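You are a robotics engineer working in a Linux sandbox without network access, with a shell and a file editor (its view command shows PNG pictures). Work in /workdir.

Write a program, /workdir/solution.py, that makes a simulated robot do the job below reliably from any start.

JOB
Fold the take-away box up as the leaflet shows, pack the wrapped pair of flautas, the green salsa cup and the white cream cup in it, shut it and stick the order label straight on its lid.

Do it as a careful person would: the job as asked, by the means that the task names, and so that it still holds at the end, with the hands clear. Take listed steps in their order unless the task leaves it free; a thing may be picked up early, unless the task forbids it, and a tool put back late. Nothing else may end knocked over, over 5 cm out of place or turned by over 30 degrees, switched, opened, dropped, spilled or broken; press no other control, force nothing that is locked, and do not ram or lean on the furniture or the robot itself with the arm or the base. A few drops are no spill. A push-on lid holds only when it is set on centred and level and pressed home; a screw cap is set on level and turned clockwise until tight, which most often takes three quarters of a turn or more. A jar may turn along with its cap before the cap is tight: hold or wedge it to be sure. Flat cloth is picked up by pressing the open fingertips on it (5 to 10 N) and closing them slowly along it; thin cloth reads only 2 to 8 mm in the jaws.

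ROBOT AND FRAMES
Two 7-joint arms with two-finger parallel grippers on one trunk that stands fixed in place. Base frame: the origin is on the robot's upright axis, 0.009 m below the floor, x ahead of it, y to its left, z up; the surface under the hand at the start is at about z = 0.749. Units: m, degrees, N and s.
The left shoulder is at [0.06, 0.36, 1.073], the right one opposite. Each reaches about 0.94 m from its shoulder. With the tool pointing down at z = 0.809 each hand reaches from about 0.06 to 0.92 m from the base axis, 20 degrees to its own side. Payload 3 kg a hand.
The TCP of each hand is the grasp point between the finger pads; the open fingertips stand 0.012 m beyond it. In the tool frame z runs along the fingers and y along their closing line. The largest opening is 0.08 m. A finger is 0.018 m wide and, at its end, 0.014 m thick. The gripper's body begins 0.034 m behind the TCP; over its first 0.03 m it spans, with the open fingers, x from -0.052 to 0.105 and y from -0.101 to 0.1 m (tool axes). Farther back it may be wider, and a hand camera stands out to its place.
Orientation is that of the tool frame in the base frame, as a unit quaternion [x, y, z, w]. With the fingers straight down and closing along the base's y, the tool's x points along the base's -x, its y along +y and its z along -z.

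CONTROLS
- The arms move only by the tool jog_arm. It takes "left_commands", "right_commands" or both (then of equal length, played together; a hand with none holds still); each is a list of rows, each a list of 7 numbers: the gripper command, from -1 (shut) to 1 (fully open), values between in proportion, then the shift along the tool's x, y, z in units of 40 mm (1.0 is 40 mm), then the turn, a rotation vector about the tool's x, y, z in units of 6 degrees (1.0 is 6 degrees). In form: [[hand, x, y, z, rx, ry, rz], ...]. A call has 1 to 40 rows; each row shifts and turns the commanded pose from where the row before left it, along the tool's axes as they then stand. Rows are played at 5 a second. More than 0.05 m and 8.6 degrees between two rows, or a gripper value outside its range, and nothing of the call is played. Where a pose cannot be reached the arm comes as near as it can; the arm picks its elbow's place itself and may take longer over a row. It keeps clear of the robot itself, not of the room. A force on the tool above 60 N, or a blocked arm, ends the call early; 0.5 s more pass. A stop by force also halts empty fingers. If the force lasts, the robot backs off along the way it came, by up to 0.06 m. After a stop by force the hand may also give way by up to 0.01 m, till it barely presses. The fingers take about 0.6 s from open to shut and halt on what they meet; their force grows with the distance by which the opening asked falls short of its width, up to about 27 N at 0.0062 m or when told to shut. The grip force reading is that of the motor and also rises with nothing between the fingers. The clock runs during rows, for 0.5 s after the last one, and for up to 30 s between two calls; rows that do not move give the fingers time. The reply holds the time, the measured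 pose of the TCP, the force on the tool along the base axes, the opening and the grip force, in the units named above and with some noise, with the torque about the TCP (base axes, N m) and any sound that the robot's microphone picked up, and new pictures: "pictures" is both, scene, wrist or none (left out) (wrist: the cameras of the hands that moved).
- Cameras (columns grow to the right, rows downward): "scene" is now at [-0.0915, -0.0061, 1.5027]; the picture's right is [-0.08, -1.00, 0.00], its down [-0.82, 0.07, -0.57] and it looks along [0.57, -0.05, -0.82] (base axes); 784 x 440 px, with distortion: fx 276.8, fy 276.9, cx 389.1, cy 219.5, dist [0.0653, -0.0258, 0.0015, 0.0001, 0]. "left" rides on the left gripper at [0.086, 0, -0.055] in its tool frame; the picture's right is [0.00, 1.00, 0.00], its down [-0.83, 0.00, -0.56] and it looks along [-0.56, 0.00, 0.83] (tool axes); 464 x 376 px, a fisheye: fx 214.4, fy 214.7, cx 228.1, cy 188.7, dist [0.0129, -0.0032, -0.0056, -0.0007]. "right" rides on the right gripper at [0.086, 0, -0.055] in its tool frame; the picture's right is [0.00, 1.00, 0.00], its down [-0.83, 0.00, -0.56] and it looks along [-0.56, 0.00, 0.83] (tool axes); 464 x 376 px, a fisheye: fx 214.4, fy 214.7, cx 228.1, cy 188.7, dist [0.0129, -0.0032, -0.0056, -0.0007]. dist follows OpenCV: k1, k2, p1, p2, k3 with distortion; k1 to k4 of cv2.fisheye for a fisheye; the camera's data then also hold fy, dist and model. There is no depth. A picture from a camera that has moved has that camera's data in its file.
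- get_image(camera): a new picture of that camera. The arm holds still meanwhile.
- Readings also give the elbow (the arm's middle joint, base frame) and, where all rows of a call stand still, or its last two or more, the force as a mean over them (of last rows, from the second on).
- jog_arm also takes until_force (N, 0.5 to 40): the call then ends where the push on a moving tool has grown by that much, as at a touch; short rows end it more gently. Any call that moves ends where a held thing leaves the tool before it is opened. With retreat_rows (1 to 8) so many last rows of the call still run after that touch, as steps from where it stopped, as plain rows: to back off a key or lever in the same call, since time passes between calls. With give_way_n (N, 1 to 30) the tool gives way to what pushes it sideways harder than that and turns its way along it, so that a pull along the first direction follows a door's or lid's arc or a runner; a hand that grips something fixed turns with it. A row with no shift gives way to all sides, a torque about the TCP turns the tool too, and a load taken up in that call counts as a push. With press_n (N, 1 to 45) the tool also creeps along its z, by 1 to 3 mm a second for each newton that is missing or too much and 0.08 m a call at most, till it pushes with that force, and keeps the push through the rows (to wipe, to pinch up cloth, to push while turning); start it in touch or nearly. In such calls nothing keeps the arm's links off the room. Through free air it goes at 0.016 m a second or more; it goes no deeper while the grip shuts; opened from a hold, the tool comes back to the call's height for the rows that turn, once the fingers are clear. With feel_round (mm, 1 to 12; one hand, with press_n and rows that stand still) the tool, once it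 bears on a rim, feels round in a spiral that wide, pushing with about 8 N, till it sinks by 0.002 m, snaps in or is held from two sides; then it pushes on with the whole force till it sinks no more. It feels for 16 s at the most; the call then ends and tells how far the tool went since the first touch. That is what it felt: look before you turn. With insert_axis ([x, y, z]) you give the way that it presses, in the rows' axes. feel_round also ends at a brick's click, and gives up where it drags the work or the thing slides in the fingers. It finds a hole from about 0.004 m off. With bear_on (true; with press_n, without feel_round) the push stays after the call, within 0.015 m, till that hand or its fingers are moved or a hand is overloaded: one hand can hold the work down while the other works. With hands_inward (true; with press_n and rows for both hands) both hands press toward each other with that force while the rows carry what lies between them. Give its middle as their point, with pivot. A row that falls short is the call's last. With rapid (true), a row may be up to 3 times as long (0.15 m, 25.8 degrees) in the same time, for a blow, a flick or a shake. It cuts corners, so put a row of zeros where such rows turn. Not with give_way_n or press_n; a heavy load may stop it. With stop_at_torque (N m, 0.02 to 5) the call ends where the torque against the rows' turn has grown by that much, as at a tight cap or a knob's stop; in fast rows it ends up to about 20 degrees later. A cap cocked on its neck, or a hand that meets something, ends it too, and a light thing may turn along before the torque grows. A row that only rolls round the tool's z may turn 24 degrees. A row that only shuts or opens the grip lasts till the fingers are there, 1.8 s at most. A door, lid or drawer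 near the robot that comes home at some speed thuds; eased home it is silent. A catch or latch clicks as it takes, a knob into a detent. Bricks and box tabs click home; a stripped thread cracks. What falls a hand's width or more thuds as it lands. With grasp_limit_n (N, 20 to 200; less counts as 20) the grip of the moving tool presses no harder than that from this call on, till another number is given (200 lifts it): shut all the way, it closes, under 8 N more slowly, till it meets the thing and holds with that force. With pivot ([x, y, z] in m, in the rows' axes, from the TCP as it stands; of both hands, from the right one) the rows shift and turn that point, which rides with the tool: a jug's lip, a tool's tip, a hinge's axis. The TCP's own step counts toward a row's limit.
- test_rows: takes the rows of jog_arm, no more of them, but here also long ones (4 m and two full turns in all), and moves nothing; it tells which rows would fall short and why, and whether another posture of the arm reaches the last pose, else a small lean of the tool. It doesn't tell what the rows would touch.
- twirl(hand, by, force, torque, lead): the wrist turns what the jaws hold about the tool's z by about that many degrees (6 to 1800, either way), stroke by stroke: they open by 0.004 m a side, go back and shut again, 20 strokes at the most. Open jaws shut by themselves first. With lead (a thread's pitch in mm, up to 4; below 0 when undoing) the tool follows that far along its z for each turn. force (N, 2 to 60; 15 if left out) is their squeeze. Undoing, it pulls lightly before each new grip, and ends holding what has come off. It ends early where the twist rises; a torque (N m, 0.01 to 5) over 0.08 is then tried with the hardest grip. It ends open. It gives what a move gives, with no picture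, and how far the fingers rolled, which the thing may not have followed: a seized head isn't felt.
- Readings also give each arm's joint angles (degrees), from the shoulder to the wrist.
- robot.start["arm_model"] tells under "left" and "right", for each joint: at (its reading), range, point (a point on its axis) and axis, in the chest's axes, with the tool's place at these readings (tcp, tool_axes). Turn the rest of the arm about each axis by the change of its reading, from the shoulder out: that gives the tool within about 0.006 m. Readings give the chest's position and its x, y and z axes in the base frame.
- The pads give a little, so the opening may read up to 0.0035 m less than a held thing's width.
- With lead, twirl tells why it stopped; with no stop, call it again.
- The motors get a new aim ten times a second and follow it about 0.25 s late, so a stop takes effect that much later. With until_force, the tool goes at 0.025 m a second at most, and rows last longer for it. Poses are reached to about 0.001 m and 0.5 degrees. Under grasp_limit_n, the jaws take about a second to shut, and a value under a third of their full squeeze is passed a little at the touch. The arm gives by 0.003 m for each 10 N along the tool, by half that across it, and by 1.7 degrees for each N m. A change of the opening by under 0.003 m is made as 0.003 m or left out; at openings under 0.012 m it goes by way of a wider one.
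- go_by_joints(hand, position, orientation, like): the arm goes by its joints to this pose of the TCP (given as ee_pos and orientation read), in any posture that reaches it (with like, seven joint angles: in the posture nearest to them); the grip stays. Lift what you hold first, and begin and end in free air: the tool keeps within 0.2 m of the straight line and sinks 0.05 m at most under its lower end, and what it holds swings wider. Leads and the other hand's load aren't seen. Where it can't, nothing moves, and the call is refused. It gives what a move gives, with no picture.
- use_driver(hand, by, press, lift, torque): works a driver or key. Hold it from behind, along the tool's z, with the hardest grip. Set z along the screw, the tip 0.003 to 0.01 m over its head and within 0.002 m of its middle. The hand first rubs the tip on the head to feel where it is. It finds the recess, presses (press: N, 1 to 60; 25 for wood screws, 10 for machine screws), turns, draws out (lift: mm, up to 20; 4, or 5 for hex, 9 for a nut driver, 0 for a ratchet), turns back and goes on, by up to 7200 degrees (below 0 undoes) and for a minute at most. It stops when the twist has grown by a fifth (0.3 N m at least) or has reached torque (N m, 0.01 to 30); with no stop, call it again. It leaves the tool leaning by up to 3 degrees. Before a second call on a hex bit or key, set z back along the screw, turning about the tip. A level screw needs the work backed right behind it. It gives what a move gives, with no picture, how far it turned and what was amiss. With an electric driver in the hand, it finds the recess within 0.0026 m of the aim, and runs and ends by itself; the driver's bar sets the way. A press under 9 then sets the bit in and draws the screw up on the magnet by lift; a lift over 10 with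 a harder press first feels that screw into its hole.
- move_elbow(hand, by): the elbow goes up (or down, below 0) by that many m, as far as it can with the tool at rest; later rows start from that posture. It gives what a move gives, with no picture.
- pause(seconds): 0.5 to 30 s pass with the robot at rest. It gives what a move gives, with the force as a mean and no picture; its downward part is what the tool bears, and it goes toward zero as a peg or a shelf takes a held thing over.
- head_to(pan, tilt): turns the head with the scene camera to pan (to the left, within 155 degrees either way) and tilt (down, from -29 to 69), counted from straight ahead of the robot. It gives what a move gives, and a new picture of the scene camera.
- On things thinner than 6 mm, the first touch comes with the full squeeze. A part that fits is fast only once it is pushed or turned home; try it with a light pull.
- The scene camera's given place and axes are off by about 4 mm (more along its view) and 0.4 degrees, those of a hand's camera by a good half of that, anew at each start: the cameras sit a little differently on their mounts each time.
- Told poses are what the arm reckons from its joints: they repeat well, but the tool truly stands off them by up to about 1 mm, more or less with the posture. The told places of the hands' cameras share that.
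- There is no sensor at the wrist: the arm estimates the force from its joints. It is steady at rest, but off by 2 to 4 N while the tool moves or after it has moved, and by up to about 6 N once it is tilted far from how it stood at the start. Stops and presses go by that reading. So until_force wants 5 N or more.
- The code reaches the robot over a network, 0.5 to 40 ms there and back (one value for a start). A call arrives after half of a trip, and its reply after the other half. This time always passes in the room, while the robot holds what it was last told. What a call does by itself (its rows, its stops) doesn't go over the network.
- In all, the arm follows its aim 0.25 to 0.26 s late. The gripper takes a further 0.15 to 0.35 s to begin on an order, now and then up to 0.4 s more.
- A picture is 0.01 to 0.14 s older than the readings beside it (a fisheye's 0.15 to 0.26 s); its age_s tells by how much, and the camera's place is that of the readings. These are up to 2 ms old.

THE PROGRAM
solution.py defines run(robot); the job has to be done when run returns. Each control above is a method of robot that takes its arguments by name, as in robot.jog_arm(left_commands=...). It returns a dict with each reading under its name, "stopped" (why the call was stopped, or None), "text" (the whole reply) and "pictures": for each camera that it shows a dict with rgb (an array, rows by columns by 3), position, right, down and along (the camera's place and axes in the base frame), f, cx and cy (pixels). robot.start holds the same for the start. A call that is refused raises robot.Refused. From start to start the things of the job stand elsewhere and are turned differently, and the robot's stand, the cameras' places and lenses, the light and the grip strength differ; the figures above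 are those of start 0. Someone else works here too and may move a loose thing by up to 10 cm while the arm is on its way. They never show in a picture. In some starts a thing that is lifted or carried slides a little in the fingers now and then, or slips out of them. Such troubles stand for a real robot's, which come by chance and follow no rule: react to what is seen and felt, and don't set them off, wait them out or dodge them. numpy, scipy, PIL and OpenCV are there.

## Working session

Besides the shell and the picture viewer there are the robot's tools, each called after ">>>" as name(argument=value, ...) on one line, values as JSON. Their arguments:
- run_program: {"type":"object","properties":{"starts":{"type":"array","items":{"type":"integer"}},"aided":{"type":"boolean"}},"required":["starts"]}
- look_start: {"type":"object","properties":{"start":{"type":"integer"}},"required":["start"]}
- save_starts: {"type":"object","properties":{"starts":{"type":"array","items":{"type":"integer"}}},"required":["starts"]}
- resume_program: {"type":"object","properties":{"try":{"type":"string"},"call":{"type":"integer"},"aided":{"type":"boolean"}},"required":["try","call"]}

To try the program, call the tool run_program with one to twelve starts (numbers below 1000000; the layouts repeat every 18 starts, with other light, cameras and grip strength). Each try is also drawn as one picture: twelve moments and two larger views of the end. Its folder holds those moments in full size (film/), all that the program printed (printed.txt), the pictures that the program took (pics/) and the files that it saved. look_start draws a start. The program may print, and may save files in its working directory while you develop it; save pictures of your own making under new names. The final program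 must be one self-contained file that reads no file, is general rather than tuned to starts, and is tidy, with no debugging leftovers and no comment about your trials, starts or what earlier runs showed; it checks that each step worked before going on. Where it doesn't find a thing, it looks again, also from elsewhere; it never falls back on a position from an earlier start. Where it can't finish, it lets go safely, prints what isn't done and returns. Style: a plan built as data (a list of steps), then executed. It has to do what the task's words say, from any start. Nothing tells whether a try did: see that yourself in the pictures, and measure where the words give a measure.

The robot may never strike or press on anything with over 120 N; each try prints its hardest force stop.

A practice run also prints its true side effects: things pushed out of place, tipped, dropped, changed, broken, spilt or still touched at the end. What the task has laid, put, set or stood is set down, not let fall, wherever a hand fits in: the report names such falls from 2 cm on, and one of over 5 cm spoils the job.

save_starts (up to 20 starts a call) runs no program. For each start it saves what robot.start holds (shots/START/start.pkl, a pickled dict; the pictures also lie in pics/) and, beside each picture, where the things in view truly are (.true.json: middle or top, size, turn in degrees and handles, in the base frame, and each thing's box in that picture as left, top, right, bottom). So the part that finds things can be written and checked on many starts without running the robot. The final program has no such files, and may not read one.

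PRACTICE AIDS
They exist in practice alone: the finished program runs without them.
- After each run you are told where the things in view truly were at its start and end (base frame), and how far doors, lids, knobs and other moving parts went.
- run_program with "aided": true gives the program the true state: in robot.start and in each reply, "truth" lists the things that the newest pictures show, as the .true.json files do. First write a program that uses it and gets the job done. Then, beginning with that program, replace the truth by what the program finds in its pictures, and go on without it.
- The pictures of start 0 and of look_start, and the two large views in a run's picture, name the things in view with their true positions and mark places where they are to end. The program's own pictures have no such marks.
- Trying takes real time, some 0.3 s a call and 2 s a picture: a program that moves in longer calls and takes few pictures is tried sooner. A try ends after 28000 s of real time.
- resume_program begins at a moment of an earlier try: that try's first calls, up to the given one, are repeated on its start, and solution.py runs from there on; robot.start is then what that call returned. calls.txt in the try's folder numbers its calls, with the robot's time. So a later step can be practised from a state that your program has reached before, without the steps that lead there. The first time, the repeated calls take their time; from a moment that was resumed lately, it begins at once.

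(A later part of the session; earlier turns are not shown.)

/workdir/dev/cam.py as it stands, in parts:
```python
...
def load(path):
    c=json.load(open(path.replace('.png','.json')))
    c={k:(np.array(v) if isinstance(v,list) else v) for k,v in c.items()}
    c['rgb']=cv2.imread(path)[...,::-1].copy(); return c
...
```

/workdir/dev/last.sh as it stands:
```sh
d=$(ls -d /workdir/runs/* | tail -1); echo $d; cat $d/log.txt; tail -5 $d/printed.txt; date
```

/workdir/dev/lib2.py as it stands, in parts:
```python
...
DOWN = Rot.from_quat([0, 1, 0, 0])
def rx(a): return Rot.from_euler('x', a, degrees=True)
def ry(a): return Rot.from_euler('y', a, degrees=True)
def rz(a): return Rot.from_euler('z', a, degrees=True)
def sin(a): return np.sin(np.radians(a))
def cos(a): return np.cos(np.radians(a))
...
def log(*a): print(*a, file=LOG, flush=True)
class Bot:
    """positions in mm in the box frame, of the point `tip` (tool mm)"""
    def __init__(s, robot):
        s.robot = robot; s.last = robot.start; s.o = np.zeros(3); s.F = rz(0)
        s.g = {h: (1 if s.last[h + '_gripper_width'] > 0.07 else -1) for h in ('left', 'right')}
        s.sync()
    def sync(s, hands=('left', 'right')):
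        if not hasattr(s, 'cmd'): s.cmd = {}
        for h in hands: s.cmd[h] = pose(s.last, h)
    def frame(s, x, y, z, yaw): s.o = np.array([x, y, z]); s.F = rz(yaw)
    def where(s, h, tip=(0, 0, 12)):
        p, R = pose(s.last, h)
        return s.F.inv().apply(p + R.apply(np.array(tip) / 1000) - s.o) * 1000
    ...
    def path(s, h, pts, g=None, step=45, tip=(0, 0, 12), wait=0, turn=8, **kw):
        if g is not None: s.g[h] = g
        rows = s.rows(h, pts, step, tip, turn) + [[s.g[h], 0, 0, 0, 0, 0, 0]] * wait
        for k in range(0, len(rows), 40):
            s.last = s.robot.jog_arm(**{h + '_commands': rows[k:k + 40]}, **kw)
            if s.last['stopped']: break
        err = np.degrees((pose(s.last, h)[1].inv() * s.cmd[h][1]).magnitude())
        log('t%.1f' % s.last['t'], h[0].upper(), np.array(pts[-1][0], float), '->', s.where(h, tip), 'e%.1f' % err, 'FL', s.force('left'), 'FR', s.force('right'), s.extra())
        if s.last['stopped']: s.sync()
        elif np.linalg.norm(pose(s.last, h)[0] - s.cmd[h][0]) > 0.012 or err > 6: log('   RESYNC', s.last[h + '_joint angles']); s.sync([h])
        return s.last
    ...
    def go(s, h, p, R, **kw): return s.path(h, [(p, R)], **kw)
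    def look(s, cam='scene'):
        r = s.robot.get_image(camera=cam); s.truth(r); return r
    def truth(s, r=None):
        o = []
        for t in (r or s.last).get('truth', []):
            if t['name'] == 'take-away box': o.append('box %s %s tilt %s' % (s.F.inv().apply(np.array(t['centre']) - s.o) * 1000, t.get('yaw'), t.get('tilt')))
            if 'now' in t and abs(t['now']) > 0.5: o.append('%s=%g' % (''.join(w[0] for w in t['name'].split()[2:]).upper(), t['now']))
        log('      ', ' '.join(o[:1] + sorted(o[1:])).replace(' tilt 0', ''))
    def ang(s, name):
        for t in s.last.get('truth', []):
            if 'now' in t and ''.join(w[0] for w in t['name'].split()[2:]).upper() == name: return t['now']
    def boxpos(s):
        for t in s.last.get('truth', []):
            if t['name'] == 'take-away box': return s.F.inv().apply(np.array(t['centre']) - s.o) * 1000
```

```bash
cd /workdir && cat dev/lib2.py > solution.py; cat >> solution.py <<'EOF'
def G(w): return w / 40 - 1
def run(robot):
    b = Bot(robot); b.frame(0.506, -0.002, 0.740, -6.4)
    V = 60
    T = (-9, 0, 12); RL = ry(-18) * rx(-0) * DOWN
    b.go('left', [-145, V + 60, 40], RL, g=-1, tip=T)
    R0 = rz(90) * DOWN; R0 = rx(0) * R0; R = ry(-1.5) * R0; W = -30
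    b.go('right', [-87.5, W, 30], R, g=1, pictures='wrist')
    b.go('right', [-87.5, W, -13], R, step=4, wait=1)
    b.go('right', [-87.5, W, -13], R, g=G(69), wait=5); b.truth(); log(b.last['right_gripper_width'], b.last['right_grasp_force'], b.last['right_moment'])
    for a in (10, 14, 18, 22, 26, 30):
        b.go('right', [-38.5, W, -13], ry(a) * R0, tip=(0, -49, 12), g=G(69 if a < 20 else 66), wait=1, turn=2); b.truth(); log(b.last['right_gripper_width'], b.last['right_grasp_force'], b.last['right_moment'])
        if b.ang('FW') < 9: return
EOF
cat dev/lib2.py > solution.py; cat >> solution.py <<'EOF'
def G(w): return w / 40 - 1
def run(robot):
    b = Bot(robot); b.frame(0.583, -0.175, 0.7405, 6)
    RL = rz(-30) * rx(-35) * rz(90) * DOWN
    b.go('left', [100, 300, 200], DOWN, g=-1)
    b.go('right', [0, 0, 30], DOWN, g=1, pictures='wrist')
    b.go('right', [0, 0, 0], DOWN, step=2, until_force=5)
    z = b.where('right')[2] - 2.6; b.o[2] += z / 1000; log('table', b.o)
    b.go('right', [0, 0, -5], DOWN, step=5)
    b.go('right', [-10, -30, -5], rz(-6) * DOWN, step=10); b.truth()
    b.go('right', [-10, -30, 30], rz(-6) * DOWN, step=10, pictures='wrist'); b.truth()
    c = b.o + b.F.apply(b.boxpos() / 1000); b.frame(c[0], c[1], b.o[2], [t for t in b.last['truth'] if t['name'] == 'take-away box'][0]['yaw'] + 90)
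    b.go('right', [0, -200, 100], DOWN)
    RL = rx(-35) * rz(90) * DOWN
    b.path('left', [([0, 20, 40], RL), ([0, 20, 15], RL)]); b.go('left', [0, 20, -4], RL, step=5)
    T = (0, -40, 12); R = rx(2.5) * DOWN
    b.path('right', [([0, -235, 30], R), ([0, -235, 10], R)], tip=T)
    b.go('right', [0, -233, 0], R, tip=T, step=3, pictures='wrist')
    b.go('right', [0, -222, 0], R, tip=T, step=3); b.truth()
    def arc(a, r, d=0): return [0, -98.3 - r * cos(a) - d * sin(a), 1.5 + r * sin(a) - d * cos(a)]
    for a in (2, 5, 8, 12, 16, 20, 25, 30, 40):
        b.go('right', arc(a, 123.5, 1.5), rx(2.5 + a * 0.3) * DOWN, tip=T, step=3, wait=2); b.truth()
        if b.ang('ROW') + b.ang('RIW') < a - 6: return
EOF
```

```text
(no output)
```

>>> run_program(starts=[17], aided=true)

```text
start 17: the program ran to its end; ended at 30 s after 15 calls; force stops 2, the hardest at 100 N; side effects: order box is still touched; picture: runs/014_start17/film.png
truly, at the start (base frame, m): take-away box middle [0.583, -0.175, 0.742], turned -84.0 degrees; wrapped pair of flautas middle [0.595, 0.194, 0.762], turned -101.0 degrees; take-away box inside top [0.587, -0.175, 0.744], turned -84.0 degrees; green salsa cup middle [0.513, 0.254, 0.762], turned -101.0 degrees; white cream cup middle [0.497, 0.169, 0.762], turned -101.0 degrees; order label middle [0.576, -0.539, 0.816], turned -102.0 degrees; pink prep board middle [0.543, 0.204, 0.745], turned -101.0 degrees; take-away box right front ear middle [0.506, -0.307, 0.742], turned to -0.0 degrees (shut 90.0, open 0.0); take-away box right outer wall middle [0.598, -0.304, 0.742], turned to 0.0 degrees (shut 90.0, open 0.0); take-away box right wall top middle [0.602, -0.339, 0.742], turned to 0.0 degrees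 (shut 90.0, open 0.0); take-away box right inner wall middle [0.606, -0.373, 0.742], turned to 0.0 degrees (shut 90.0, open 0.0); take-away box front wall middle [0.491, -0.185, 0.742], turned to 0.0 degrees (shut 90.0, open 0.0); take-away box left inner wall middle [0.561, 0.023, 0.742], turned to 0.0 degrees (shut 90.0, open 0.0); take-away box right back ear middle [0.688, -0.286, 0.742], turned to 0.0 degrees (shut 90.0, open 0.0); take-away box left wall top middle [0.564, -0.011, 0.742], turned to 0.0 degrees (shut 90.0, open 0.0); label feeder middle [0.602, -0.544, 0.778], turned -102.0 degrees
truly, at the end (base frame, m): take-away box middle [0.579, -0.194, 0.742], turned -84.0 degrees; wrapped pair of flautas middle [0.595, 0.194, 0.762], turned -101.0 degrees; take-away box inside top [0.583, -0.194, 0.744], turned -84.0 degrees; green salsa cup middle [0.513, 0.254, 0.762], turned -101.0 degrees; white cream cup middle [0.497, 0.169, 0.762], turned -101.0 degrees; order label middle [0.579, -0.539, 0.816], turned -102.0 degrees; take-away box right wall top middle [0.597, -0.358, 0.742], turned to -0.0 degrees (shut 90.0, open 0.0); take-away box right inner wall middle [0.6, -0.392, 0.742], turned to -0.0 degrees (shut 90.0, open 0.0); take-away box right outer wall middle [0.593, -0.324, 0.742], turned to 0.0 degrees (shut 90.0, open 0.0); take-away box front wall middle [0.487, -0.204, 0.742], turned to 0.0 degrees (shut 90.0, open 0.0); take-away box back wall middle [0.671, -0.184, 0.742], turned to -0.0 degrees (shut 90.0, open 0.0); take-away box left outer wall middle [0.565, -0.065, 0.742], turned to 0.0 degrees (shut 90.0, open 0.0); take-away box right front ear middle [0.501, -0.326, 0.742], turned to 0.0 degrees (shut 90.0, open 0.0); take-away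 box right back ear middle [0.683, -0.306, 0.742], turned to 0.0 degrees (shut 90.0, open 0.0); take-away box left front ear middle [0.474, -0.083, 0.742], turned to 0.0 degrees (shut 90.0, open 0.0); take-away box left back ear middle [0.657, -0.063, 0.742], turned to 0.0 degrees (shut 90.0, open 0.0)
truly, parts that move: take-away box right front ear turns from 90 (shut) to 0 (open) degrees: -0 at the start, -0 to -0 on the way, 0 at the end; take-away box right outer wall turns from 90 (shut) to 0 (open) degrees: 0 at the start, 0 to 0 on the way, 0 at the end; take-away box right wall top turns from 90 (shut) to 0 (open) degrees: 0 at the start, 0 to 0 on the way, -0 at the end; take-away box right inner wall turns from 90 (shut) to 0 (open) degrees: 0 at the start, 0 to 0 on the way, -0 at the end; take-away box front wall turns from 90 (shut) to 0 (open) degrees: 0 at the start, 0 to 0 on the way, 0 at the end; take-away box left inner wall turns from 90 (shut) to 0 (open) degrees: 0 at the start, 0 to 0 on the way, 0 at the end; take-away box right back ear turns from 90 (shut) to 0 (open) degrees: 0 at the start, 0 to 0 on the way, 0 at the end; take-away box left wall top turns from 90 (shut) to 0 (open) degrees: 0 at the start, 0 to 0 on the way, -0 at the end
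```

```bash
/workdir/dev/last.sh
```

```text
/workdir/runs/014_start17
t2.0 L [100. 300. 200.] -> [ 99.9 300.1 200.8] e0.3 FL [-0.4 -0.3  1. ] FR [-0.4  2.1 -0.6] 
t3.9 R [ 0.  0. 30.] -> [ 0.1 -0.2 29.5] e0.5 FL [-1.5 -0.7  1.1] FR [1.2 1.7 0. ] 
t7.7 R [0. 0. 0.] -> [-0.3 -0.6  3.5] e0.4 FL [-1.4 -1.6  0.8] FR [0.7 2.7 0.7] stopped in row 16 (right hand): TOUCH's line, as far along as 
table [ 0.6 -0.2  0.7]
t8.6 R [ 0.  0. -5.] -> [ 0.2 -0.1  2.4] e0.4 FL [-1.4 -1.6  0.7] FR [-6.   0.2 18.3] 
t9.9 R [-10. -30.  -5.] -> [ -5.9 -25.2   2.5] e0.8 FL [-1.2 -0.1  1.3] FR [ 2.8  9.  14.8] 
       box [ -6.6 -15.4   0.6] -84.0
t11.2 R [-10. -30.  30.] -> [-10.4 -29.2  30.3] e0.5 FL [-1.2  0.1  1.3] FR [ 1.2  1.5 -0.8] 
       box [ -7.8 -17.3   0.6] -84.0
t12.7 R [   0. -200.  100.] -> [   0.1 -199.3  100.1] e0.5 FL [ 0.4 -0.1  1.8] FR [-0.6  2.2 -0.3] 
t16.6 L [ 0. 20. 15.] -> [-1.4 20.  13.6] e0.1 FL [-0.2  0.8  2. ] FR [ 0.1  2.5 -0.9] 
t17.9 L [ 0. 20. -4.] -> [-0.7 19.6  7.7] e0.4 FL [-7.7  4.8 25. ] FR [ 0.1  2.5 -0.8] 
t19.1 R [   0. -235.   10.] -> [   1.1 -234.7   29.1] e0.6 FL [0.3 1.  3.2] FR [1.8 2.7 0.5] stops so far: 1, the hardest at 100 N | stopped in row 3 (right hand): the force on the tool passed its limit at 100 N (the readings are from after the stop); the commanded pose is now the m
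t21.6 R [   0. -233.    0.] -> [   2.8 -238.9   24.8] e5.8 FL [-0.9  0.5  2.7] FR [-11.6  -3.   39.6] stops so far: 1, the hardest at 100 N
   RESYNC [-2.7, 30.0, -0.5, 127.9, -7.2, 20.8, -1.2]
t23.6 R [   0. -222.    0.] -> [   5.  -241.6   24.6] e6.6 FL [-0.1 -2.1  2.9] FR [ 1.4  0.9 -1.4] stops so far: 2, the hardest at 100 N | stopped in row 8 (right hand): the force on the tool passed its limit at 64 N (the readings are from after the stop); the commanded pose is now the me
       box [ 1.9 -1.2  0.6] -84.0
t26.6 R [   0.  -221.8    4.3] -> [  -0.  -217.9    4.7] e2.0 FL [-0.1 -0.3  1.3] FR [1.2 1.4 0.3] stops so far: 2, the hardest at 100 N
       box [ 1.9 -1.2  0.6] -84.0
t28.1 R [   0.  -221.5   10.8] -> [   0.4 -217.8   11.2] e2.2 FL [ 0.1 -0.2  1.4] FR [ 0.7  2.2 -0.3] stops so far: 2, the hardest at 100 N
       box [ 1.9 -1.2  0.6] -84.0
t29.6 R [   0.  -220.8   17.2] -> [   0.5 -216.9   17.9] e1.9 FL [ 0.2 -0.1  1.4] FR [ 0.5  0.2 -0.2] stops so far: 2, the hardest at 100 N
       box [ 1.9 -1.2  0.6] -84.0
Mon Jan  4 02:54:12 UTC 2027
```

```bash
cd /workdir
cat > dev/kin.py <<'EOF'
import numpy as np, pickle, cv2
from scipy.spatial.transform import Rotation as Rot
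from scipy.spatial import ConvexHull
# Franka modified DH
DH=[(0,.333,0),(0,0,-90),(0,.316,90),(.0825,0,90),(-.0825,.384,-90),(0,0,90),(.088,0,90)]
BASE={'left':np.array([.06,.36,.74]),'right':np.array([.06,-.36,.74])}
SG={'left':np.array([-1,1,-1,-1,-1,-1,-1]),'right':np.array([1,1,1,-1,1,-1,1])}
OFF=np.array([0,0,0,0,0,180,45.])
def to_q(h,read): return np.radians(SG[h]*np.array(read)+OFF)
def to_read(h,q): return (np.degrees(q)-OFF)*SG[h]
def frames(h,q):
    T=np.eye(4); T[:3,3]=BASE[h]; out=[T]
    for (a,d,al),t in zip(DH,q):
        ca,sa=np.cos(np.radians(al)),np.sin(np.radians(al)); c,s=np.cos(t),np.sin(t)
        T=T@np.array([[c,-s,0,a],[s*ca,c*ca,-sa,-d*sa],[s*sa,c*sa,ca,d*ca],[0,0,0,1]]); out.append(T)
    E=np.eye(4); E[:3,:3]=Rot.from_euler('z',135,degrees=True).as_matrix(); E[2,3]=.207
    out.append(T@E); return out
if __name__=='__main__':
  np.set_printoptions(precision=4,suppress=True)
  for i in (0,3):
    s=pickle.load(open(f'/workdir/shots/{i}/start.pkl','rb'))
    for h in BASE:
        T=frames(h,to_q(h,s['arm_model'][h]['at']))
        print(h,T[-1][:3,3],s[h+'_ee_pos'],Rot.from_matrix(T[-1][:3,:3]).as_quat(),T[4][:3,3],s[h+'_elbow'],s['arm_model'][h]['range'][6])
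  for h,r in (('left',[3.2, 36.9, 24.7, 125.3, 51.1, 18.2, -122.3]),('right',[79.6, 29.8, -24.3, 140.4, 44.8, 16.8, 20.5])):
        T=frames(h,to_q(h,r)); print(T[-1][:3,3],Rot.from_matrix(T[-1][:3,:3]).as_quat())
EOF
python3 dev/kin.py
```

```text
left [0.4897 0.2862 1.0727] [0.4897, 0.2864, 1.0729] [0.0009 1.     0.0006 0.0005] [0.0313 0.349  1.3981] [0.0311, 0.3491, 1.398] [-209.0, 119.0]
right [ 0.4818 -0.1788  1.0884] [0.4818, -0.1789, 1.0885] [-0.0003  1.      0.0001  0.    ] [ 0.0475 -0.3501  1.3992] [0.0479, -0.3499, 1.3992] [-209.0, 119.0]
left [0.5156 0.281  0.9883] [0.5158, 0.2809, 0.9883] [-0.0004  1.     -0.     -0.0003] [0.0966 0.3503 1.3974] [0.0971, 0.3501, 1.3971] [-209.0, 119.0]
right [ 0.6621 -0.1589  1.0027] [0.662, -0.1586, 1.0026] [ 0.0003  1.     -0.0001 -0.0001] [ 0.2317 -0.3099  1.3463] [0.232, -0.3099, 1.3462] [-209.0, 119.0]
[0.5353 0.0818 0.7571] [ 0.718   0.6465 -0.1921  0.1718]
[ 0.3657 -0.0275  0.7521] [ 0.0511  0.9987 -0.0006  0.0002]
```

```bash
cd /workdir && python3 - <<'EOF'
s=open('dev/lib2.py').read()
s=s.replace("        if s.last['stopped']: s.sync()\n","        if s.last['stopped'] and 'as much as was asked' not in s.last['stopped']: raise SystemExit_\n        if s.last['stopped']: s.sync()\n")
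s=s.replace("class Bot:","class SystemExit_(Exception): pass\ndef G(w): return w / 40 - 1\ndef run(robot):\n    try: main(robot)\n    except SystemExit_: log('ABORT')\nclass Bot:")
open('dev/lib2.py','w').write(s)
EOF
cat dev/lib2.py > solution.py; cat >> solution.py <<'EOF'
def main(robot):
    b = Bot(robot); b.frame(0.506, -0.002, 0.740, -6.4)
    b.go('right', [0, -200, 150], DOWN)
    RL = rx(-35) * rz(90) * DOWN
    b.path('left', [([0, 20, 40], RL), ([0, 20, 15], RL)], g=-1); b.go('left', [0, 20, -4], RL, step=5)
    T = (0, -40, 12); R = rx(2.5) * DOWN
    b.path('right', [([0, -235, 30], R), ([0, -235, 10], R)], tip=T)
    b.go('right', [0, -233, -0.3], R, tip=T, step=3, pictures='wrist')
    b.go('right', [0, -222, -0.3], R, tip=T, step=3); b.truth()
    def arc(a, r, d=0): return [0, -98.3 - r * cos(a) - d * sin(a), 1.5 + r * sin(a) - d * cos(a)]
    for a in (2, 5, 8, 12, 16, 20, 25, 30, 40, 50):
        b.go('right', arc(a, 123.5, 1.5), rx(2.5 + a * 0.3) * DOWN, tip=T, step=3, wait=2); b.truth()
        if b.ang('ROW') + b.ang('RIW') < a - 6: return
EOF
```

```text
(no output)
```

>>> run_program(starts=[14], aided=true)

```text
start 14: the program ran to its end; ended at 25 s after 15 calls; force stops 0; side effects: order box is still touched; picture: runs/015_start14/film.png
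truly, at the start (base frame, m): take-away box middle [0.506, -0.002, 0.741], turned -96.0 degrees; wrapped pair of flautas middle [0.502, 0.328, 0.76], turned -78.0 degrees; take-away box inside top [0.509, -0.003, 0.743], turned -96.0 degrees; green salsa cup middle [0.4, 0.346, 0.76], turned -78.0 degrees; white cream cup middle [0.415, 0.272, 0.76], turned -78.0 degrees; order label middle [0.583, -0.401, 0.815], turned -75.0 degrees; take-away box right wall top middle [0.487, -0.166, 0.741], turned to 0.0 degrees (shut 90.0, open 0.0); take-away box right outer wall middle [0.491, -0.131, 0.741], turned to 0.0 degrees (shut 90.0, open 0.0); take-away box right inner wall middle [0.483, -0.2, 0.741], turned to 0.0 degrees (shut 90.0, open 0.0); take-away box left inner wall middle [0.528, 0.196, 0.741], turned to 0.0 degrees (shut 90.0, open 0.0); pink prep board middle [0.447, 0.317, 0.743], turned -78.0 degrees; take-away box right back ear middle [0.583, -0.134, 0.741], turned to 0.0 degrees (shut 90.0, open 0.0); take-away box left wall top middle [0.524, 0.162, 0.741], turned to 0.0 degrees (shut 90.0, open 0.0); take-away box left outer wall middle [0.52, 0.127, 0.741], turned to 0.0 degrees (shut 90.0, open 0.0); take-away box right front ear middle [0.401, -0.113, 0.741], turned to -0.0 degrees (shut 90.0, open 0.0); take-away box left front ear middle [0.428, 0.13, 0.741], turned to -0.0 degrees (shut 90.0, open 0.0)
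truly, at the end (base frame, m): take-away box middle [0.507, 0.0, 0.741], turned -97.0 degrees; wrapped pair of flautas middle [0.502, 0.328, 0.76], turned -78.0 degrees; take-away box inside top [0.511, -0.001, 0.743], turned -97.0 degrees; green salsa cup middle [0.4, 0.346, 0.76], turned -78.0 degrees; white cream cup middle [0.415, 0.272, 0.76], turned -78.0 degrees; order label middle [0.583, -0.401, 0.815], turned -75.0 degrees; take-away box back wall middle [0.6, -0.011, 0.741], turned to 0.0 degrees (shut 90.0, open 0.0); take-away box front wall middle [0.415, 0.011, 0.741], turned to 0.0 degrees (shut 90.0, open 0.0); take-away box right wall top middle [0.488, -0.164, 0.743], turned to 1.7 degrees (shut 90.0, open 0.0); take-away box right outer wall middle [0.492, -0.129, 0.742], turned to 1.8 degrees (shut 90.0, open 0.0); take-away box right inner wall middle [0.484, -0.198, 0.745], turned to -1.1 degrees (shut 90.0, open 0.0); take-away box left outer wall middle [0.522, 0.129, 0.741], turned to 0.0 degrees (shut 90.0, open 0.0); take-away box left back ear middle [0.613, 0.11, 0.741], turned to 0.0 degrees (shut 90.0, open 0.0); take-away box left front ear middle [0.43, 0.132, 0.741], turned to 0.0 degrees (shut 90.0, open 0.0); take-away box left wall top middle [0.527, 0.163, 0.741], turned to -0.0 degrees (shut 90.0, open 0.0); take-away box right front ear middle [0.402, -0.111, 0.741], turned to 0.0 degrees (shut 90.0, open 0.0)
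truly, parts that move: take-away box right wall top turns from 90 (shut) to 0 (open) degrees: 0 at the start, 0 to 14.8 on the way, 1.7 at the end; take-away box right outer wall turns from 90 (shut) to 0 (open) degrees: 0 at the start, 0 to 15.3 on the way, 1.8 at the end; take-away box right inner wall turns from 90 (shut) to 0 (open) degrees: 0 at the start, -1.1 to 13.9 on the way, -1.1 at the end; take-away box left inner wall turns from 90 (shut) to 0 (open) degrees: 0 at the start, 0 to 0 on the way, -0 at the end; take-away box right back ear turns from 90 (shut) to 0 (open) degrees: 0 at the start, 0 to 0 on the way, 0 at the end; take-away box left wall top turns from 90 (shut) to 0 (open) degrees: 0 at the start, 0 to 0 on the way, -0 at the end; take-away box left outer wall turns from 90 (shut) to 0 (open) degrees: 0 at the start, 0 to 0 on the way, 0 at the end; take-away box right front ear turns from 90 (shut) to 0 (open) degrees: -0 at the start, -0 to -0 on the way, 0 at the end
```

```bash
/workdir/dev/last.sh
```

```text
/workdir/runs/015_start14
t1.1 R [   0. -200.  150.] -> [  -0.5 -200.4  150.6] e0.2 FL [-0.3 -0.1  0.1] FR [-0.9  0.6  0. ] 
t4.2 L [ 0. 20. 15.] -> [-0.1 19.5 14.6] e0.2 FL [3.6 1.5 2.4] FR [-0.8 -0.2  0.2] 
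t5.6 L [ 0. 20. -4.] -> [ 0.5 20.   7.6] e0.4 FL [-7.4  3.  34.4] FR [-0.6 -0.8 -0.4] 
t7.0 R [   0. -235.   10.] -> [  -0.6 -235.3   10.6] e0.2 FL [-7.1  3.1 33.8] FR [0.1 2.  1.1] 
t8.5 R [   0.  -233.    -0.3] -> [  -0.4 -233.4    0.4] e0.2 FL [-6.8  3.  34. ] FR [-0.3  0.2  2.9] 
t9.8 R [   0.  -222.    -0.3] -> [  -0.4 -226.8    0.7] e0.6 FL [-6.   5.9 33.4] FR [  2.9 -14.6   1. ] 
       box [0.9 1.1 1. ] -97.0
t11.2 R [   0.  -221.8    4.3] -> [  -0.1 -226.9    4.3] e0.4 FL [-6.1  6.1 33.5] FR [  1.8 -13.7   0.8] 
       box [0.8 2.1 1. ] -97.0 ROW=1.2
t12.7 R [   0.  -221.5   10.8] -> [  -0.3 -225.9   11.3] e0.6 FL [-6.2  6.6 33.2] FR [  0.5 -11.7   1.5] 
       box [0.8 2.1 1. ] -97.0 RIW=4.8 RWT=4.6
t14.2 R [   0.  -220.8   17.2] -> [  -0.4 -224.7   17.6] e0.6 FL [-6.   6.3 33. ] FR [-2.1 -9.8  2.5] 
       box [0.8 2.1 1. ] -97.0 RIW=7.7 RWT=7.6
t15.7 R [   0.  -219.4   25.7] -> [   0.  -221.8   27.1] e0.4 FL [-6.   6.2 33.2] FR [ 1.8 -6.2  1.6] 
       box [0.8 2.1 1. ] -97.0 RIW=11.7 RWT=11.8
t17.2 R [   0.  -217.4   34.1] -> [  -0.3 -219.6   35.3] e0.4 FL [-6.   6.4 33.1] FR [ 1.1 -6.   0.6] 
       box [0.8 2.1 1. ] -97.0 RIW=11.8 ROW=3.8 RWT=12.1
t18.8 R [   0.  -214.9   42.3] -> [  -0.1 -216.2   43.5] e0.3 FL [-5.9  6.3 33.1] FR [ 0.4 -5.   1.1] 
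       box [0.8 2.1 1. ] -97.0 RIW=13.6 ROW=6.1 RWT=13.9
t20.5 R [   0.  -210.9   52.3] -> [  -0.4 -212.3   54.4] e0.3 FL [-5.8  6.2 33. ] FR [ 1.8 -3.4  0.8] 
       box [0.8 2.1 1. ] -97.0 RIW=12.9 ROW=11.6 RWT=13.6
t22.2 R [   0. -206.   62.] -> [  -0.5 -207.1   63.7] e0.4 FL [-5.9  6.3 33.2] FR [ 0.  -2.8  0.1] 
       box [0.8 2.1 1. ] -97.0 RIW=13.9 ROW=15.3 RWT=14.8
t24.7 R [   0.  -193.9   79.7] -> [  -0.8 -193.9   80.4] e0.2 FL [-5.7  6.1 33.1] FR [ 0.1 -1.7 -0.3] 
       box [0.8 2.1 1. ] -97.0 RIW=-1.1 ROW=1.8 RWT=1.7
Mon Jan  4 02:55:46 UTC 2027
```

```bash
cd /workdir && cat dev/lib2.py > solution.py; cat >> solution.py <<'EOF'
def main(robot):
    b = Bot(robot); b.frame(0.506, -0.002, 0.740, -6.6); b.o = b.o + b.F.apply([0.001, 0.002, 0])
    T = (0, -40, 12)
    def arc(a, r, d=0): return [0, -98.3 - r * cos(a) - d * sin(a), 1.5 + r * sin(a) - d * cos(a)]
    for a, r in ((27, 118), (35, 115), (45, 113), (55, 112), (65, 110)):
        b.go('right', arc(a, r, 1.5), rx(10) * DOWN, tip=T, step=5, wait=2); b.truth()
        if b.ang('ROW') + b.ang('RIW') < 10: return
    a0 = 65
    for a in (15, 80, 30, 95, 35, 110, 40):
        b.path('right', [(arc(x, 108, 1.5), rx(10) * DOWN) for x in np.linspace(a0, a, 7)], tip=T, wait=3); b.truth(); a0 = a
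    b.last = robot.pause(seconds=10); b.truth()
    b.look()
EOF
```

```text
(no output)
```

>>> resume_program(try="015_start14", call=12, aided=true)

```text
start 14: the program ran to its end; ended at 24 s after 3 calls; force stops 0; side effects: order box is still touched; picture: runs/016_start14/film.png
truly, at the start (base frame, m): take-away box middle [0.506, -0.002, 0.741], turned -96.0 degrees; wrapped pair of flautas middle [0.502, 0.328, 0.76], turned -78.0 degrees; take-away box inside top [0.509, -0.003, 0.743], turned -96.0 degrees; green salsa cup middle [0.4, 0.346, 0.76], turned -78.0 degrees; white cream cup middle [0.415, 0.272, 0.76], turned -78.0 degrees; order label middle [0.583, -0.401, 0.815], turned -75.0 degrees; take-away box right wall top middle [0.487, -0.166, 0.741], turned to 0.0 degrees (shut 90.0, open 0.0); take-away box right outer wall middle [0.491, -0.131, 0.741], turned to 0.0 degrees (shut 90.0, open 0.0); take-away box right inner wall middle [0.483, -0.2, 0.741], turned to 0.0 degrees (shut 90.0, open 0.0); take-away box left inner wall middle [0.528, 0.196, 0.741], turned to 0.0 degrees (shut 90.0, open 0.0); pink prep board middle [0.447, 0.317, 0.743], turned -78.0 degrees; take-away box right back ear middle [0.583, -0.134, 0.741], turned to 0.0 degrees (shut 90.0, open 0.0); take-away box left wall top middle [0.524, 0.162, 0.741], turned to 0.0 degrees (shut 90.0, open 0.0); take-away box left outer wall middle [0.52, 0.127, 0.741], turned to 0.0 degrees (shut 90.0, open 0.0); take-away box right front ear middle [0.401, -0.113, 0.741], turned to -0.0 degrees (shut 90.0, open 0.0); take-away box left front ear middle [0.428, 0.13, 0.741], turned to -0.0 degrees (shut 90.0, open 0.0)
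truly, at the end (base frame, m): take-away box middle [0.507, 0.0, 0.741], turned -97.0 degrees; wrapped pair of flautas middle [0.502, 0.328, 0.76], turned -78.0 degrees; take-away box inside top [0.511, -0.001, 0.743], turned -97.0 degrees; green salsa cup middle [0.4, 0.346, 0.76], turned -78.0 degrees; white cream cup middle [0.415, 0.272, 0.76], turned -78.0 degrees; order label middle [0.583, -0.401, 0.815], turned -75.0 degrees; take-away box back wall middle [0.6, -0.011, 0.741], turned to 0.0 degrees (shut 90.0, open 0.0); take-away box front wall middle [0.415, 0.011, 0.741], turned to 0.0 degrees (shut 90.0, open 0.0); take-away box right outer wall middle [0.492, -0.129, 0.741], turned to 0.0 degrees (shut 90.0, open 0.0); take-away box right wall top middle [0.488, -0.164, 0.742], turned to 16.2 degrees (shut 90.0, open 0.0); take-away box right inner wall middle [0.484, -0.196, 0.754], turned to 3.8 degrees (shut 90.0, open 0.0); take-away box left outer wall middle [0.522, 0.129, 0.741], turned to 0.0 degrees (shut 90.0, open 0.0); take-away box left back ear middle [0.613, 0.11, 0.741], turned to 0.0 degrees (shut 90.0, open 0.0); take-away box left front ear middle [0.43, 0.132, 0.741], turned to 0.0 degrees (shut 90.0, open 0.0); take-away box right back ear middle [0.584, -0.133, 0.741], turned to 0.0 degrees (shut 90.0, open 0.0); take-away box right front ear middle [0.402, -0.111, 0.741], turned to 0.0 degrees (shut 90.0, open 0.0)
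truly, parts that move: take-away box right wall top turns from 90 (shut) to 0 (open) degrees: 0 at the start, 0 to 41.9 on the way, 16.2 at the end; take-away box right outer wall turns from 90 (shut) to 0 (open) degrees: 0 at the start, 0 to 6.1 on the way, 0 at the end; take-away box right inner wall turns from 90 (shut) to 0 (open) degrees: 0 at the start, 0 to 18 on the way, 3.8 at the end; take-away box left inner wall turns from 90 (shut) to 0 (open) degrees: 0 at the start, 0 to 0 on the way, -0 at the end; take-away box right back ear turns from 90 (shut) to 0 (open) degrees: 0 at the start, 0 to 0 on the way, 0 at the end; take-away box left wall top turns from 90 (shut) to 0 (open) degrees: 0 at the start, 0 to 0 on the way, -0 at the end; take-away box left outer wall turns from 90 (shut) to 0 (open) degrees: 0 at the start, 0 to 0 on the way, 0 at the end; take-away box right front ear turns from 90 (shut) to 0 (open) degrees: -0 at the start, -0 to -0 on the way, 0 at the end
```

```bash
/workdir/dev/last.sh
```

```text
/workdir/runs/016_start14
t20.5 R [   0.  -204.1   53.7] -> [  -0.4 -204.2   53.6] e0.4 FL [-5.8  6.2 33. ] FR [ 0.2 -3.3  1.6] 
       box [-0.2  0.1  1. ] -97.0 RIW=18 RWT=34.4
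t22.2 R [   0.  -193.4   66.2] -> [  -0.6 -192.3   66.3] e0.4 FL [-5.7  6.1 33. ] FR [-2.2 -2.3  0.9] 
       box [-0.2  0.1  1. ] -97.0 RIW=17.7 ROW=4.7 RWT=41.9
t23.9 R [   0.  -179.3   80.3] -> [  -0.3 -178.3   80.2] e0.4 FL [-5.7  6.  33.1] FR [-0.8  0.1 -0.3] 
       box [-0.2  0.1  1. ] -97.0 RIW=3.8 RWT=16.2
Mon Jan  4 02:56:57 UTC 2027
```

```bash
cd /workdir && cat runs/016_start14/calls.txt | tail -4; cat dev/lib2.py > solution.py; cat >> solution.py <<'EOF'
def main(robot):
    b = Bot(robot); b.frame(0.506, -0.002, 0.740, -6.6); b.o = b.o + b.F.apply([0.001, 0.002, 0])
    T = (0, -40, 12)
    def arc(a, r, d=0): return [0, -98.3 - r * cos(a) - d * sin(a), 1.5 + r * sin(a) - d * cos(a)]
    b.path('right', [([0, -232, 50], rx(15) * DOWN), ([0, -232, 11], rx(22) * DOWN)], tip=T, step=20)
    b.go('right', [0, -222, 14], rx(22) * DOWN, tip=T, step=3); b.truth()
    b.go('right', [0, -208, 30], rx(22) * DOWN, tip=T, step=5); b.truth()
    b.go('right', [0, -190, 48], rx(22) * DOWN, tip=T, step=5); b.truth()
    a0 = 30
    for a in (45, 15, 60, 25, 80, 30, 95, 35, 110, 40):
        b.path('right', [(arc(x, 102 - max(0, a - 60) * 0.15, 1.5), rx(15) * DOWN) for x in np.linspace(a0, a, 7)], tip=T, wait=3); b.truth(); a0 = a
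    b.last = robot.pause(seconds=10); b.truth()
    b.look()
EOF
```

```text
12 18.8 s jog_arm
13 20.5 s jog_arm
14 22.2 s jog_arm
15 23.9 s jog_arm
```

>>> resume_program(try="016_start14", call=15, aided=true)

```text
start 14: the program ran to its end; ended at 61 s after 16 calls; force stops 0; side effects: order box is still touched; order box right inner is still touched; picture: runs/017_start14/film.png
truly, at the start (base frame, m): take-away box middle [0.506, -0.002, 0.741], turned -96.0 degrees; wrapped pair of flautas middle [0.502, 0.328, 0.76], turned -78.0 degrees; take-away box inside top [0.509, -0.003, 0.743], turned -96.0 degrees; green salsa cup middle [0.4, 0.346, 0.76], turned -78.0 degrees; white cream cup middle [0.415, 0.272, 0.76], turned -78.0 degrees; order label middle [0.583, -0.401, 0.815], turned -75.0 degrees; take-away box right wall top middle [0.487, -0.166, 0.741], turned to 0.0 degrees (shut 90.0, open 0.0); take-away box right outer wall middle [0.491, -0.131, 0.741], turned to 0.0 degrees (shut 90.0, open 0.0); take-away box right inner wall middle [0.483, -0.2, 0.741], turned to 0.0 degrees (shut 90.0, open 0.0); take-away box left inner wall middle [0.528, 0.196, 0.741], turned to 0.0 degrees (shut 90.0, open 0.0); pink prep board middle [0.447, 0.317, 0.743], turned -78.0 degrees; take-away box right back ear middle [0.583, -0.134, 0.741], turned to 0.0 degrees (shut 90.0, open 0.0); take-away box left wall top middle [0.524, 0.162, 0.741], turned to 0.0 degrees (shut 90.0, open 0.0); take-away box left outer wall middle [0.52, 0.127, 0.741], turned to 0.0 degrees (shut 90.0, open 0.0); take-away box right front ear middle [0.401, -0.113, 0.741], turned to -0.0 degrees (shut 90.0, open 0.0); take-away box left front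 ear middle [0.428, 0.13, 0.741], turned to -0.0 degrees (shut 90.0, open 0.0)
truly, at the end (base frame, m): take-away box middle [0.507, -0.001, 0.741], turned -97.0 degrees; wrapped pair of flautas middle [0.502, 0.328, 0.76], turned -78.0 degrees; take-away box inside top [0.511, -0.001, 0.743], turned -97.0 degrees; green salsa cup middle [0.4, 0.346, 0.76], turned -78.0 degrees; white cream cup middle [0.415, 0.272, 0.76], turned -78.0 degrees; order label middle [0.583, -0.401, 0.815], turned -75.0 degrees; take-away box right inner wall middle [0.493, -0.117, 0.837], turned to 6.9 degrees (shut 90.0, open 0.0); take-away box right wall top middle [0.493, -0.122, 0.803], turned to 24.5 degrees (shut 90.0, open 0.0); take-away box right outer wall middle [0.494, -0.11, 0.77], turned to 67.2 degrees (shut 90.0, open 0.0); take-away box back wall middle [0.6, -0.012, 0.741], turned to 0.0 degrees (shut 90.0, open 0.0); take-away box front wall middle [0.415, 0.01, 0.741], turned to 0.0 degrees (shut 90.0, open 0.0); take-away box left outer wall middle [0.523, 0.129, 0.741], turned to 0.0 degrees (shut 90.0, open 0.0); take-away box left front ear middle [0.431, 0.132, 0.741], turned to 0.0 degrees (shut 90.0, open 0.0); take-away box left wall top middle [0.527, 0.163, 0.741], turned to -0.0 degrees (shut 90.0, open 0.0); take-away box right back ear middle [0.584, -0.133, 0.741], turned to 0.0 degrees (shut 90.0, open 0.0); take-away box right front ear middle [0.402, -0.111, 0.741], turned to 0.0 degrees (shut 90.0, open 0.0)
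truly, parts that move: take-away box right wall top turns from 90 (shut) to 0 (open) degrees: 0 at the start, 0 to 42.4 on the way, 24.5 at the end; take-away box right outer wall turns from 90 (shut) to 0 (open) degrees: 0 at the start, 0 to 67.3 on the way, 67.2 at the end; take-away box right inner wall turns from 90 (shut) to 0 (open) degrees: 0 at the start, 0 to 18 on the way, 6.9 at the end; take-away box left inner wall turns from 90 (shut) to 0 (open) degrees: 0 at the start, 0 to 0 on the way, 0 at the end; take-away box right back ear turns from 90 (shut) to 0 (open) degrees: 0 at the start, 0 to 0 on the way, 0 at the end; take-away box left wall top turns from 90 (shut) to 0 (open) degrees: 0 at the start, 0 to 0 on the way, -0 at the end; take-away box left outer wall turns from 90 (shut) to 0 (open) degrees: 0 at the start, 0 to 0 on the way, 0 at the end; take-away box right front ear turns from 90 (shut) to 0 (open) degrees: -0 at the start, -0 to -0 on the way, 0 at the end
```

```bash
/workdir/dev/last.sh
```

```text
/workdir/runs/017_start14
t25.6 R [   0. -232.   11.] -> [   0.7 -231.3   10.8] e0.2 FL [-5.5  6.2 33.2] FR [-1.   0.8  2.4] 
t27.1 R [   0. -222.   14.] -> [   0.4 -222.1   14.3] e0.1 FL [-5.5  5.9 32.9] FR [-0.5 -0.9  2. ] 
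       box [-0.2  0.1  1. ] -97.0 RIW=4.1 RWT=16.2
t28.6 R [   0. -208.   30.] -> [   0.5 -209.6   30.3] e0.3 FL [-5.3  5.5 32.9] FR [ 0.3 -3.5  2.5] 
       box [-0.2  0.1  1. ] -97.0 RIW=11.1 RWT=29.3
t30.3 R [   0. -190.   48.] -> [   0.4 -190.4   48.4] e0.1 FL [-5.2  5.5 32.5] FR [ 0.2 -4.2  0.8] 
       box [-0.2  0.1  1. ] -97.0 RIW=16.5 ROW=3 RWT=42.4
t32.9 R [   0.  -171.5   72.6] -> [   0.1 -171.7   72.6] e0.5 FL [-3.9  4.7 32.8] FR [-2.2 -1.2  0.9] 
       box [-0.2  0.1  1. ] -97.0 RIW=14.8 ROW=20.7 RWT=41.5
t35.4 R [   0.  -197.2   26.5] -> [   0.5 -197.9   26.8] e0.5 FL [-3.8  4.7 32.7] FR [-1.4 -2.1  0.1] 
       box [-0.2  0.1  1. ] -97.0 RIW=7.5 ROW=9.3 RWT=23.7
t37.9 R [   0.  -150.6   89.1] -> [   0.1 -151.3   89.7] e0.7 FL [-3.7  4.7 32.8] FR [-0.2 -0.2  1.1] 
       box [-0.2  0.1  1. ] -97.0 RIW=10.4 ROW=42.5 RWT=32.4
t40.4 R [   0.  -191.4   43.2] -> [   0.4 -192.2   43.5] e0.5 FL [-3.7  4.6 32.8] FR [-0.8 -1.4  0.6] 
       box [-0.2  0.1  1. ] -97.0 RIW=6.6 ROW=19.4 RWT=21.3
t43.1 R [   0.  -117.    98.7] -> [   0.6 -122.7   97.9] e0.6 FL [-3.6  4.6 32.9] FR [-2.  -1.3 -0.3] right hand out of reach, approached as far as the arm can: row 7 (row 7: the arm would meet the other arm; short by 0.005 m and 0.0 degrees)
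       box [-0.2  0.1  1. ] -97.0 RIW=9.4 ROW=61.9 RWT=30.1
t45.6 R [   0.  -187.4   51.2] -> [   0.7 -192.7   49.3] e0.2 FL [-3.6  4.5 32.8] FR [-1.1  0.1  0.9] 
       box [-0.2  0.1  1. ] -97.0 RIW=6.2 ROW=28.7 RWT=20.5
t47.3 R [  0.  -91.4  98. ] -> [   0.7 -121.6   94.4] e0.2 FL [-3.6  4.3 32.7] FR [-0.7 -1.2  2.9] right hand out of reach, approached as far as the arm can: row 6 (row 6: the arm would meet the other arm; short by 0.007 m and 0.0 degrees)
   RESYNC [9.4, 15.7, 21.7, 139.4, 19.8, 18.0, 18.0]
       box [-0.2  0.1  1. ] -97.0 RIW=9.2 ROW=63.2 RWT=29.9
t48.0 R [   0.  -182.7   58.8] -> [   0.7 -121.9   94.3] e0.2 FL [-3.4  4.4 32.7] FR [-0.7 -0.9  2.8] right hand out of reach, approached as far as the arm can: row 1 (row 1: the arm would meet the other arm; short by 0.032 m and 0.0 degrees)
   RESYNC [9.3, 15.7, 21.8, 139.4, 19.9, 17.9, 17.9]
       box [-0.2  0.1  1. ] -97.0 RIW=9.2 ROW=63 RWT=29.9
t49.8 R [  0.  -67.4  90.8] -> [  -0.1 -119.7   93. ] e0.1 FL [-3.2  4.1 32.6] FR [-1.1 -1.9  0.4] right hand out of reach, approached as far as the arm can: row 6 (row 6: the arm would meet the other arm; short by 0.013 m and 0.0 degrees)
   RESYNC [9.3, 16.0, 22.0, 139.3, 20.3, 17.8, 17.8]
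       box [-0.2  0.1  1. ] -97.0 RIW=6.9 ROW=67.3 RWT=24.5
t50.5 R [   0.  -177.4   65.9] -> [  -0.1 -120.    93. ] e0.1 FL [-3.3  4.3 32.7] FR [-1.2 -1.9  0.2] right hand out of reach, approached as far as the arm can: row 1 (row 1: the arm would meet the other arm; short by 0.028 m and 0.0 degrees)
   RESYNC [9.2, 16.0, 22.1, 139.3, 20.4, 17.7, 17.6]
       box [-0.2  0.1  1. ] -97.0 RIW=6.9 ROW=67.2 RWT=24.5
       box [-0.1 -0.9  1. ] -97.0 RIW=6.9 ROW=67.2 RWT=24.5
       box [-0.1 -0.9  1. ] -97.0 RIW=6.9 ROW=67.2 RWT=24.5
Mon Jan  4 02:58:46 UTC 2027
```

```bash
cd /workdir && cat dev/lib2.py > solution.py; cat >> solution.py <<'EOF'
def main(robot):
    b = Bot(robot); b.frame(0.506, -0.002, 0.740, -6.6); b.o = b.o + b.F.apply([0.001, 0.002, 0])
    T = (0, -40, 12)
    def arc(a, r, d=0): return [0, -98.3 - r * cos(a) - d * sin(a), 1.5 + r * sin(a) - d * cos(a)]
    def sweep(a0, a): b.path('right', [(arc(x, 100, 1.5), rx(15) * DOWN) for x in np.linspace(a0, a, 7)], tip=T, wait=3); b.truth()
    sweep(75, 35)
    b.last = robot.pause(seconds=20); b.truth()
    RL = rx(-35) * rz(90) * DOWN
    b.go('left', [0, 20, 50], RL, wait=1); b.sync()
    b.path('left', [([0, 72, 40], RL), ([0, 72, 15], RL)]); b.go('left', [0, 72, 0], RL, step=5)
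    T = (9, 0, 12)
    def Rr(t): return rx(t) * rz(-90) * DOWN
    def Rr(t): return rx(t) * rz(90) * DOWN
    T = (-9, 0, 12)
    b.go('right', [0, -215, 110], rx(15) * DOWN, tip=(0, -40, 12))
    b.go('right', [0, -215, 110], Rr(25), tip=T, g=-1)
    b.go('right', arc(30, 125, 8), Rr(25), tip=T, g=-1, pictures='wrist')
    def sweep(a0, a, r=105): b.path('right', [(arc(x, np.interp(x, [0, 100, 125], [105, 95, 58]), 1.5), Rr(25)) for x in np.linspace(a0, a, 12)], tip=T, wait=3); b.truth()
    sweep(35, 100); sweep(100, 45)
    sweep(45, 100); sweep(100, 45)
    sweep(45, 100); b.last = robot.pause(seconds=30); sweep(100, 45)
    sweep(45, 125); sweep(125, 55)
    sweep(55, 150); sweep(150, 60)
    sweep(60, 165); b.look(); sweep(165, 70)
    b.last = robot.pause(seconds=20); b.truth()
    b.look()
EOF
```

```text
(no output)
```

>>> resume_program(try="017_start14", call=31, aided=true)

```text
start 14: the program ran to its end; ended at 186 s after 24 calls; force stops 0; side effects: order box is still touched; order box right inner is still touched; picture: runs/018_start14/film.png
truly, at the start (base frame, m): take-away box middle [0.506, -0.002, 0.741], turned -96.0 degrees; wrapped pair of flautas middle [0.502, 0.328, 0.76], turned -78.0 degrees; take-away box inside top [0.509, -0.003, 0.743], turned -96.0 degrees; green salsa cup middle [0.4, 0.346, 0.76], turned -78.0 degrees; white cream cup middle [0.415, 0.272, 0.76], turned -78.0 degrees; order label middle [0.583, -0.401, 0.815], turned -75.0 degrees; take-away box right wall top middle [0.487, -0.166, 0.741], turned to 0.0 degrees (shut 90.0, open 0.0); take-away box right outer wall middle [0.491, -0.131, 0.741], turned to 0.0 degrees (shut 90.0, open 0.0); take-away box right inner wall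 middle [0.483, -0.2, 0.741], turned to 0.0 degrees (shut 90.0, open 0.0); take-away box left inner wall middle [0.528, 0.196, 0.741], turned to 0.0 degrees (shut 90.0, open 0.0); pink prep board middle [0.447, 0.317, 0.743], turned -78.0 degrees; take-away box right back ear middle [0.583, -0.134, 0.741], turned to 0.0 degrees (shut 90.0, open 0.0); take-away box left wall top middle [0.524, 0.162, 0.741], turned to 0.0 degrees (shut 90.0, open 0.0); take-away box left outer wall middle [0.52, 0.127, 0.741], turned to 0.0 degrees (shut 90.0, open 0.0); take-away box right front ear middle [0.401, -0.113, 0.741], turned to -0.0 degrees (shut 90.0, open 0.0); take-away box left front ear middle [0.428, 0.13, 0.741], turned to -0.0 degrees (shut 90.0, open 0.0)
truly, at the end (base frame, m): take-away box middle [0.508, 0.0, 0.741], turned -97.0 degrees; wrapped pair of flautas middle [0.502, 0.328, 0.76], turned -78.0 degrees; take-away box inside top [0.512, -0.001, 0.743], turned -97.0 degrees; green salsa cup middle [0.4, 0.346, 0.76], turned -78.0 degrees; white cream cup middle [0.415, 0.272, 0.76], turned -78.0 degrees; order label middle [0.583, -0.401, 0.815], turned -75.0 degrees; take-away box right inner wall middle [0.489, -0.155, 0.807], turned to 4.7 degrees (shut 90.0, open 0.0); take-away box right wall top middle [0.489, -0.154, 0.773], turned to 57.5 degrees (shut 90.0, open 0.0); take-away box right outer wall middle [0.492, -0.126, 0.755], turned to 26.6 degrees (shut 90.0, open 0.0); take-away box left front ear middle [0.432, 0.132, 0.741], turned to 0.0 degrees (shut 90.0, open 0.0); take-away box left inner wall middle [0.532, 0.197, 0.741], turned to -0.0 degrees (shut 90.0, open 0.0); take-away box back wall middle [0.6, -0.012, 0.741], turned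 to 0.0 degrees (shut 90.0, open 0.0); take-away box front wall middle [0.416, 0.011, 0.741], turned to 0.0 degrees (shut 90.0, open 0.0); take-away box right back ear middle [0.584, -0.133, 0.741], turned to 0.0 degrees (shut 90.0, open 0.0); take-away box right front ear middle [0.402, -0.111, 0.741], turned to 0.0 degrees (shut 90.0, open 0.0); take-away box left lid wing middle [0.705, 0.087, 0.741], turned to 0.0 degrees (shut 90.0, open 0.0)
truly, parts that move: take-away box right wall top turns from 90 (shut) to 0 (open) degrees: 0 at the start, 0 to 130.4 on the way, 57.5 at the end; take-away box right outer wall turns from 90 (shut) to 0 (open) degrees: 0 at the start, 0 to 87.4 on the way, 26.6 at the end; take-away box right inner wall turns from 90 (shut) to 0 (open) degrees: 0 at the start, 0 to 18 on the way, 4.7 at the end; take-away box left inner wall turns from 90 (shut) to 0 (open) degrees: 0 at the start, 0 to 0 on the way, -0 at the end; take-away box right back ear turns from 90 (shut) to 0 (open) degrees: 0 at the start, 0 to 0 on the way, 0 at the end; take-away box left wall top turns from 90 (shut) to 0 (open) degrees: 0 at the start, 0 to 0 on the way, -0 at the end; take-away box left outer wall turns from 90 (shut) to 0 (open) degrees: 0 at the start, 0 to 0 on the way, 0 at the end; take-away box right front ear turns from 90 (shut) to 0 (open) degrees: -0 at the start, -0 to -0 on the way, 0 at the end
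```

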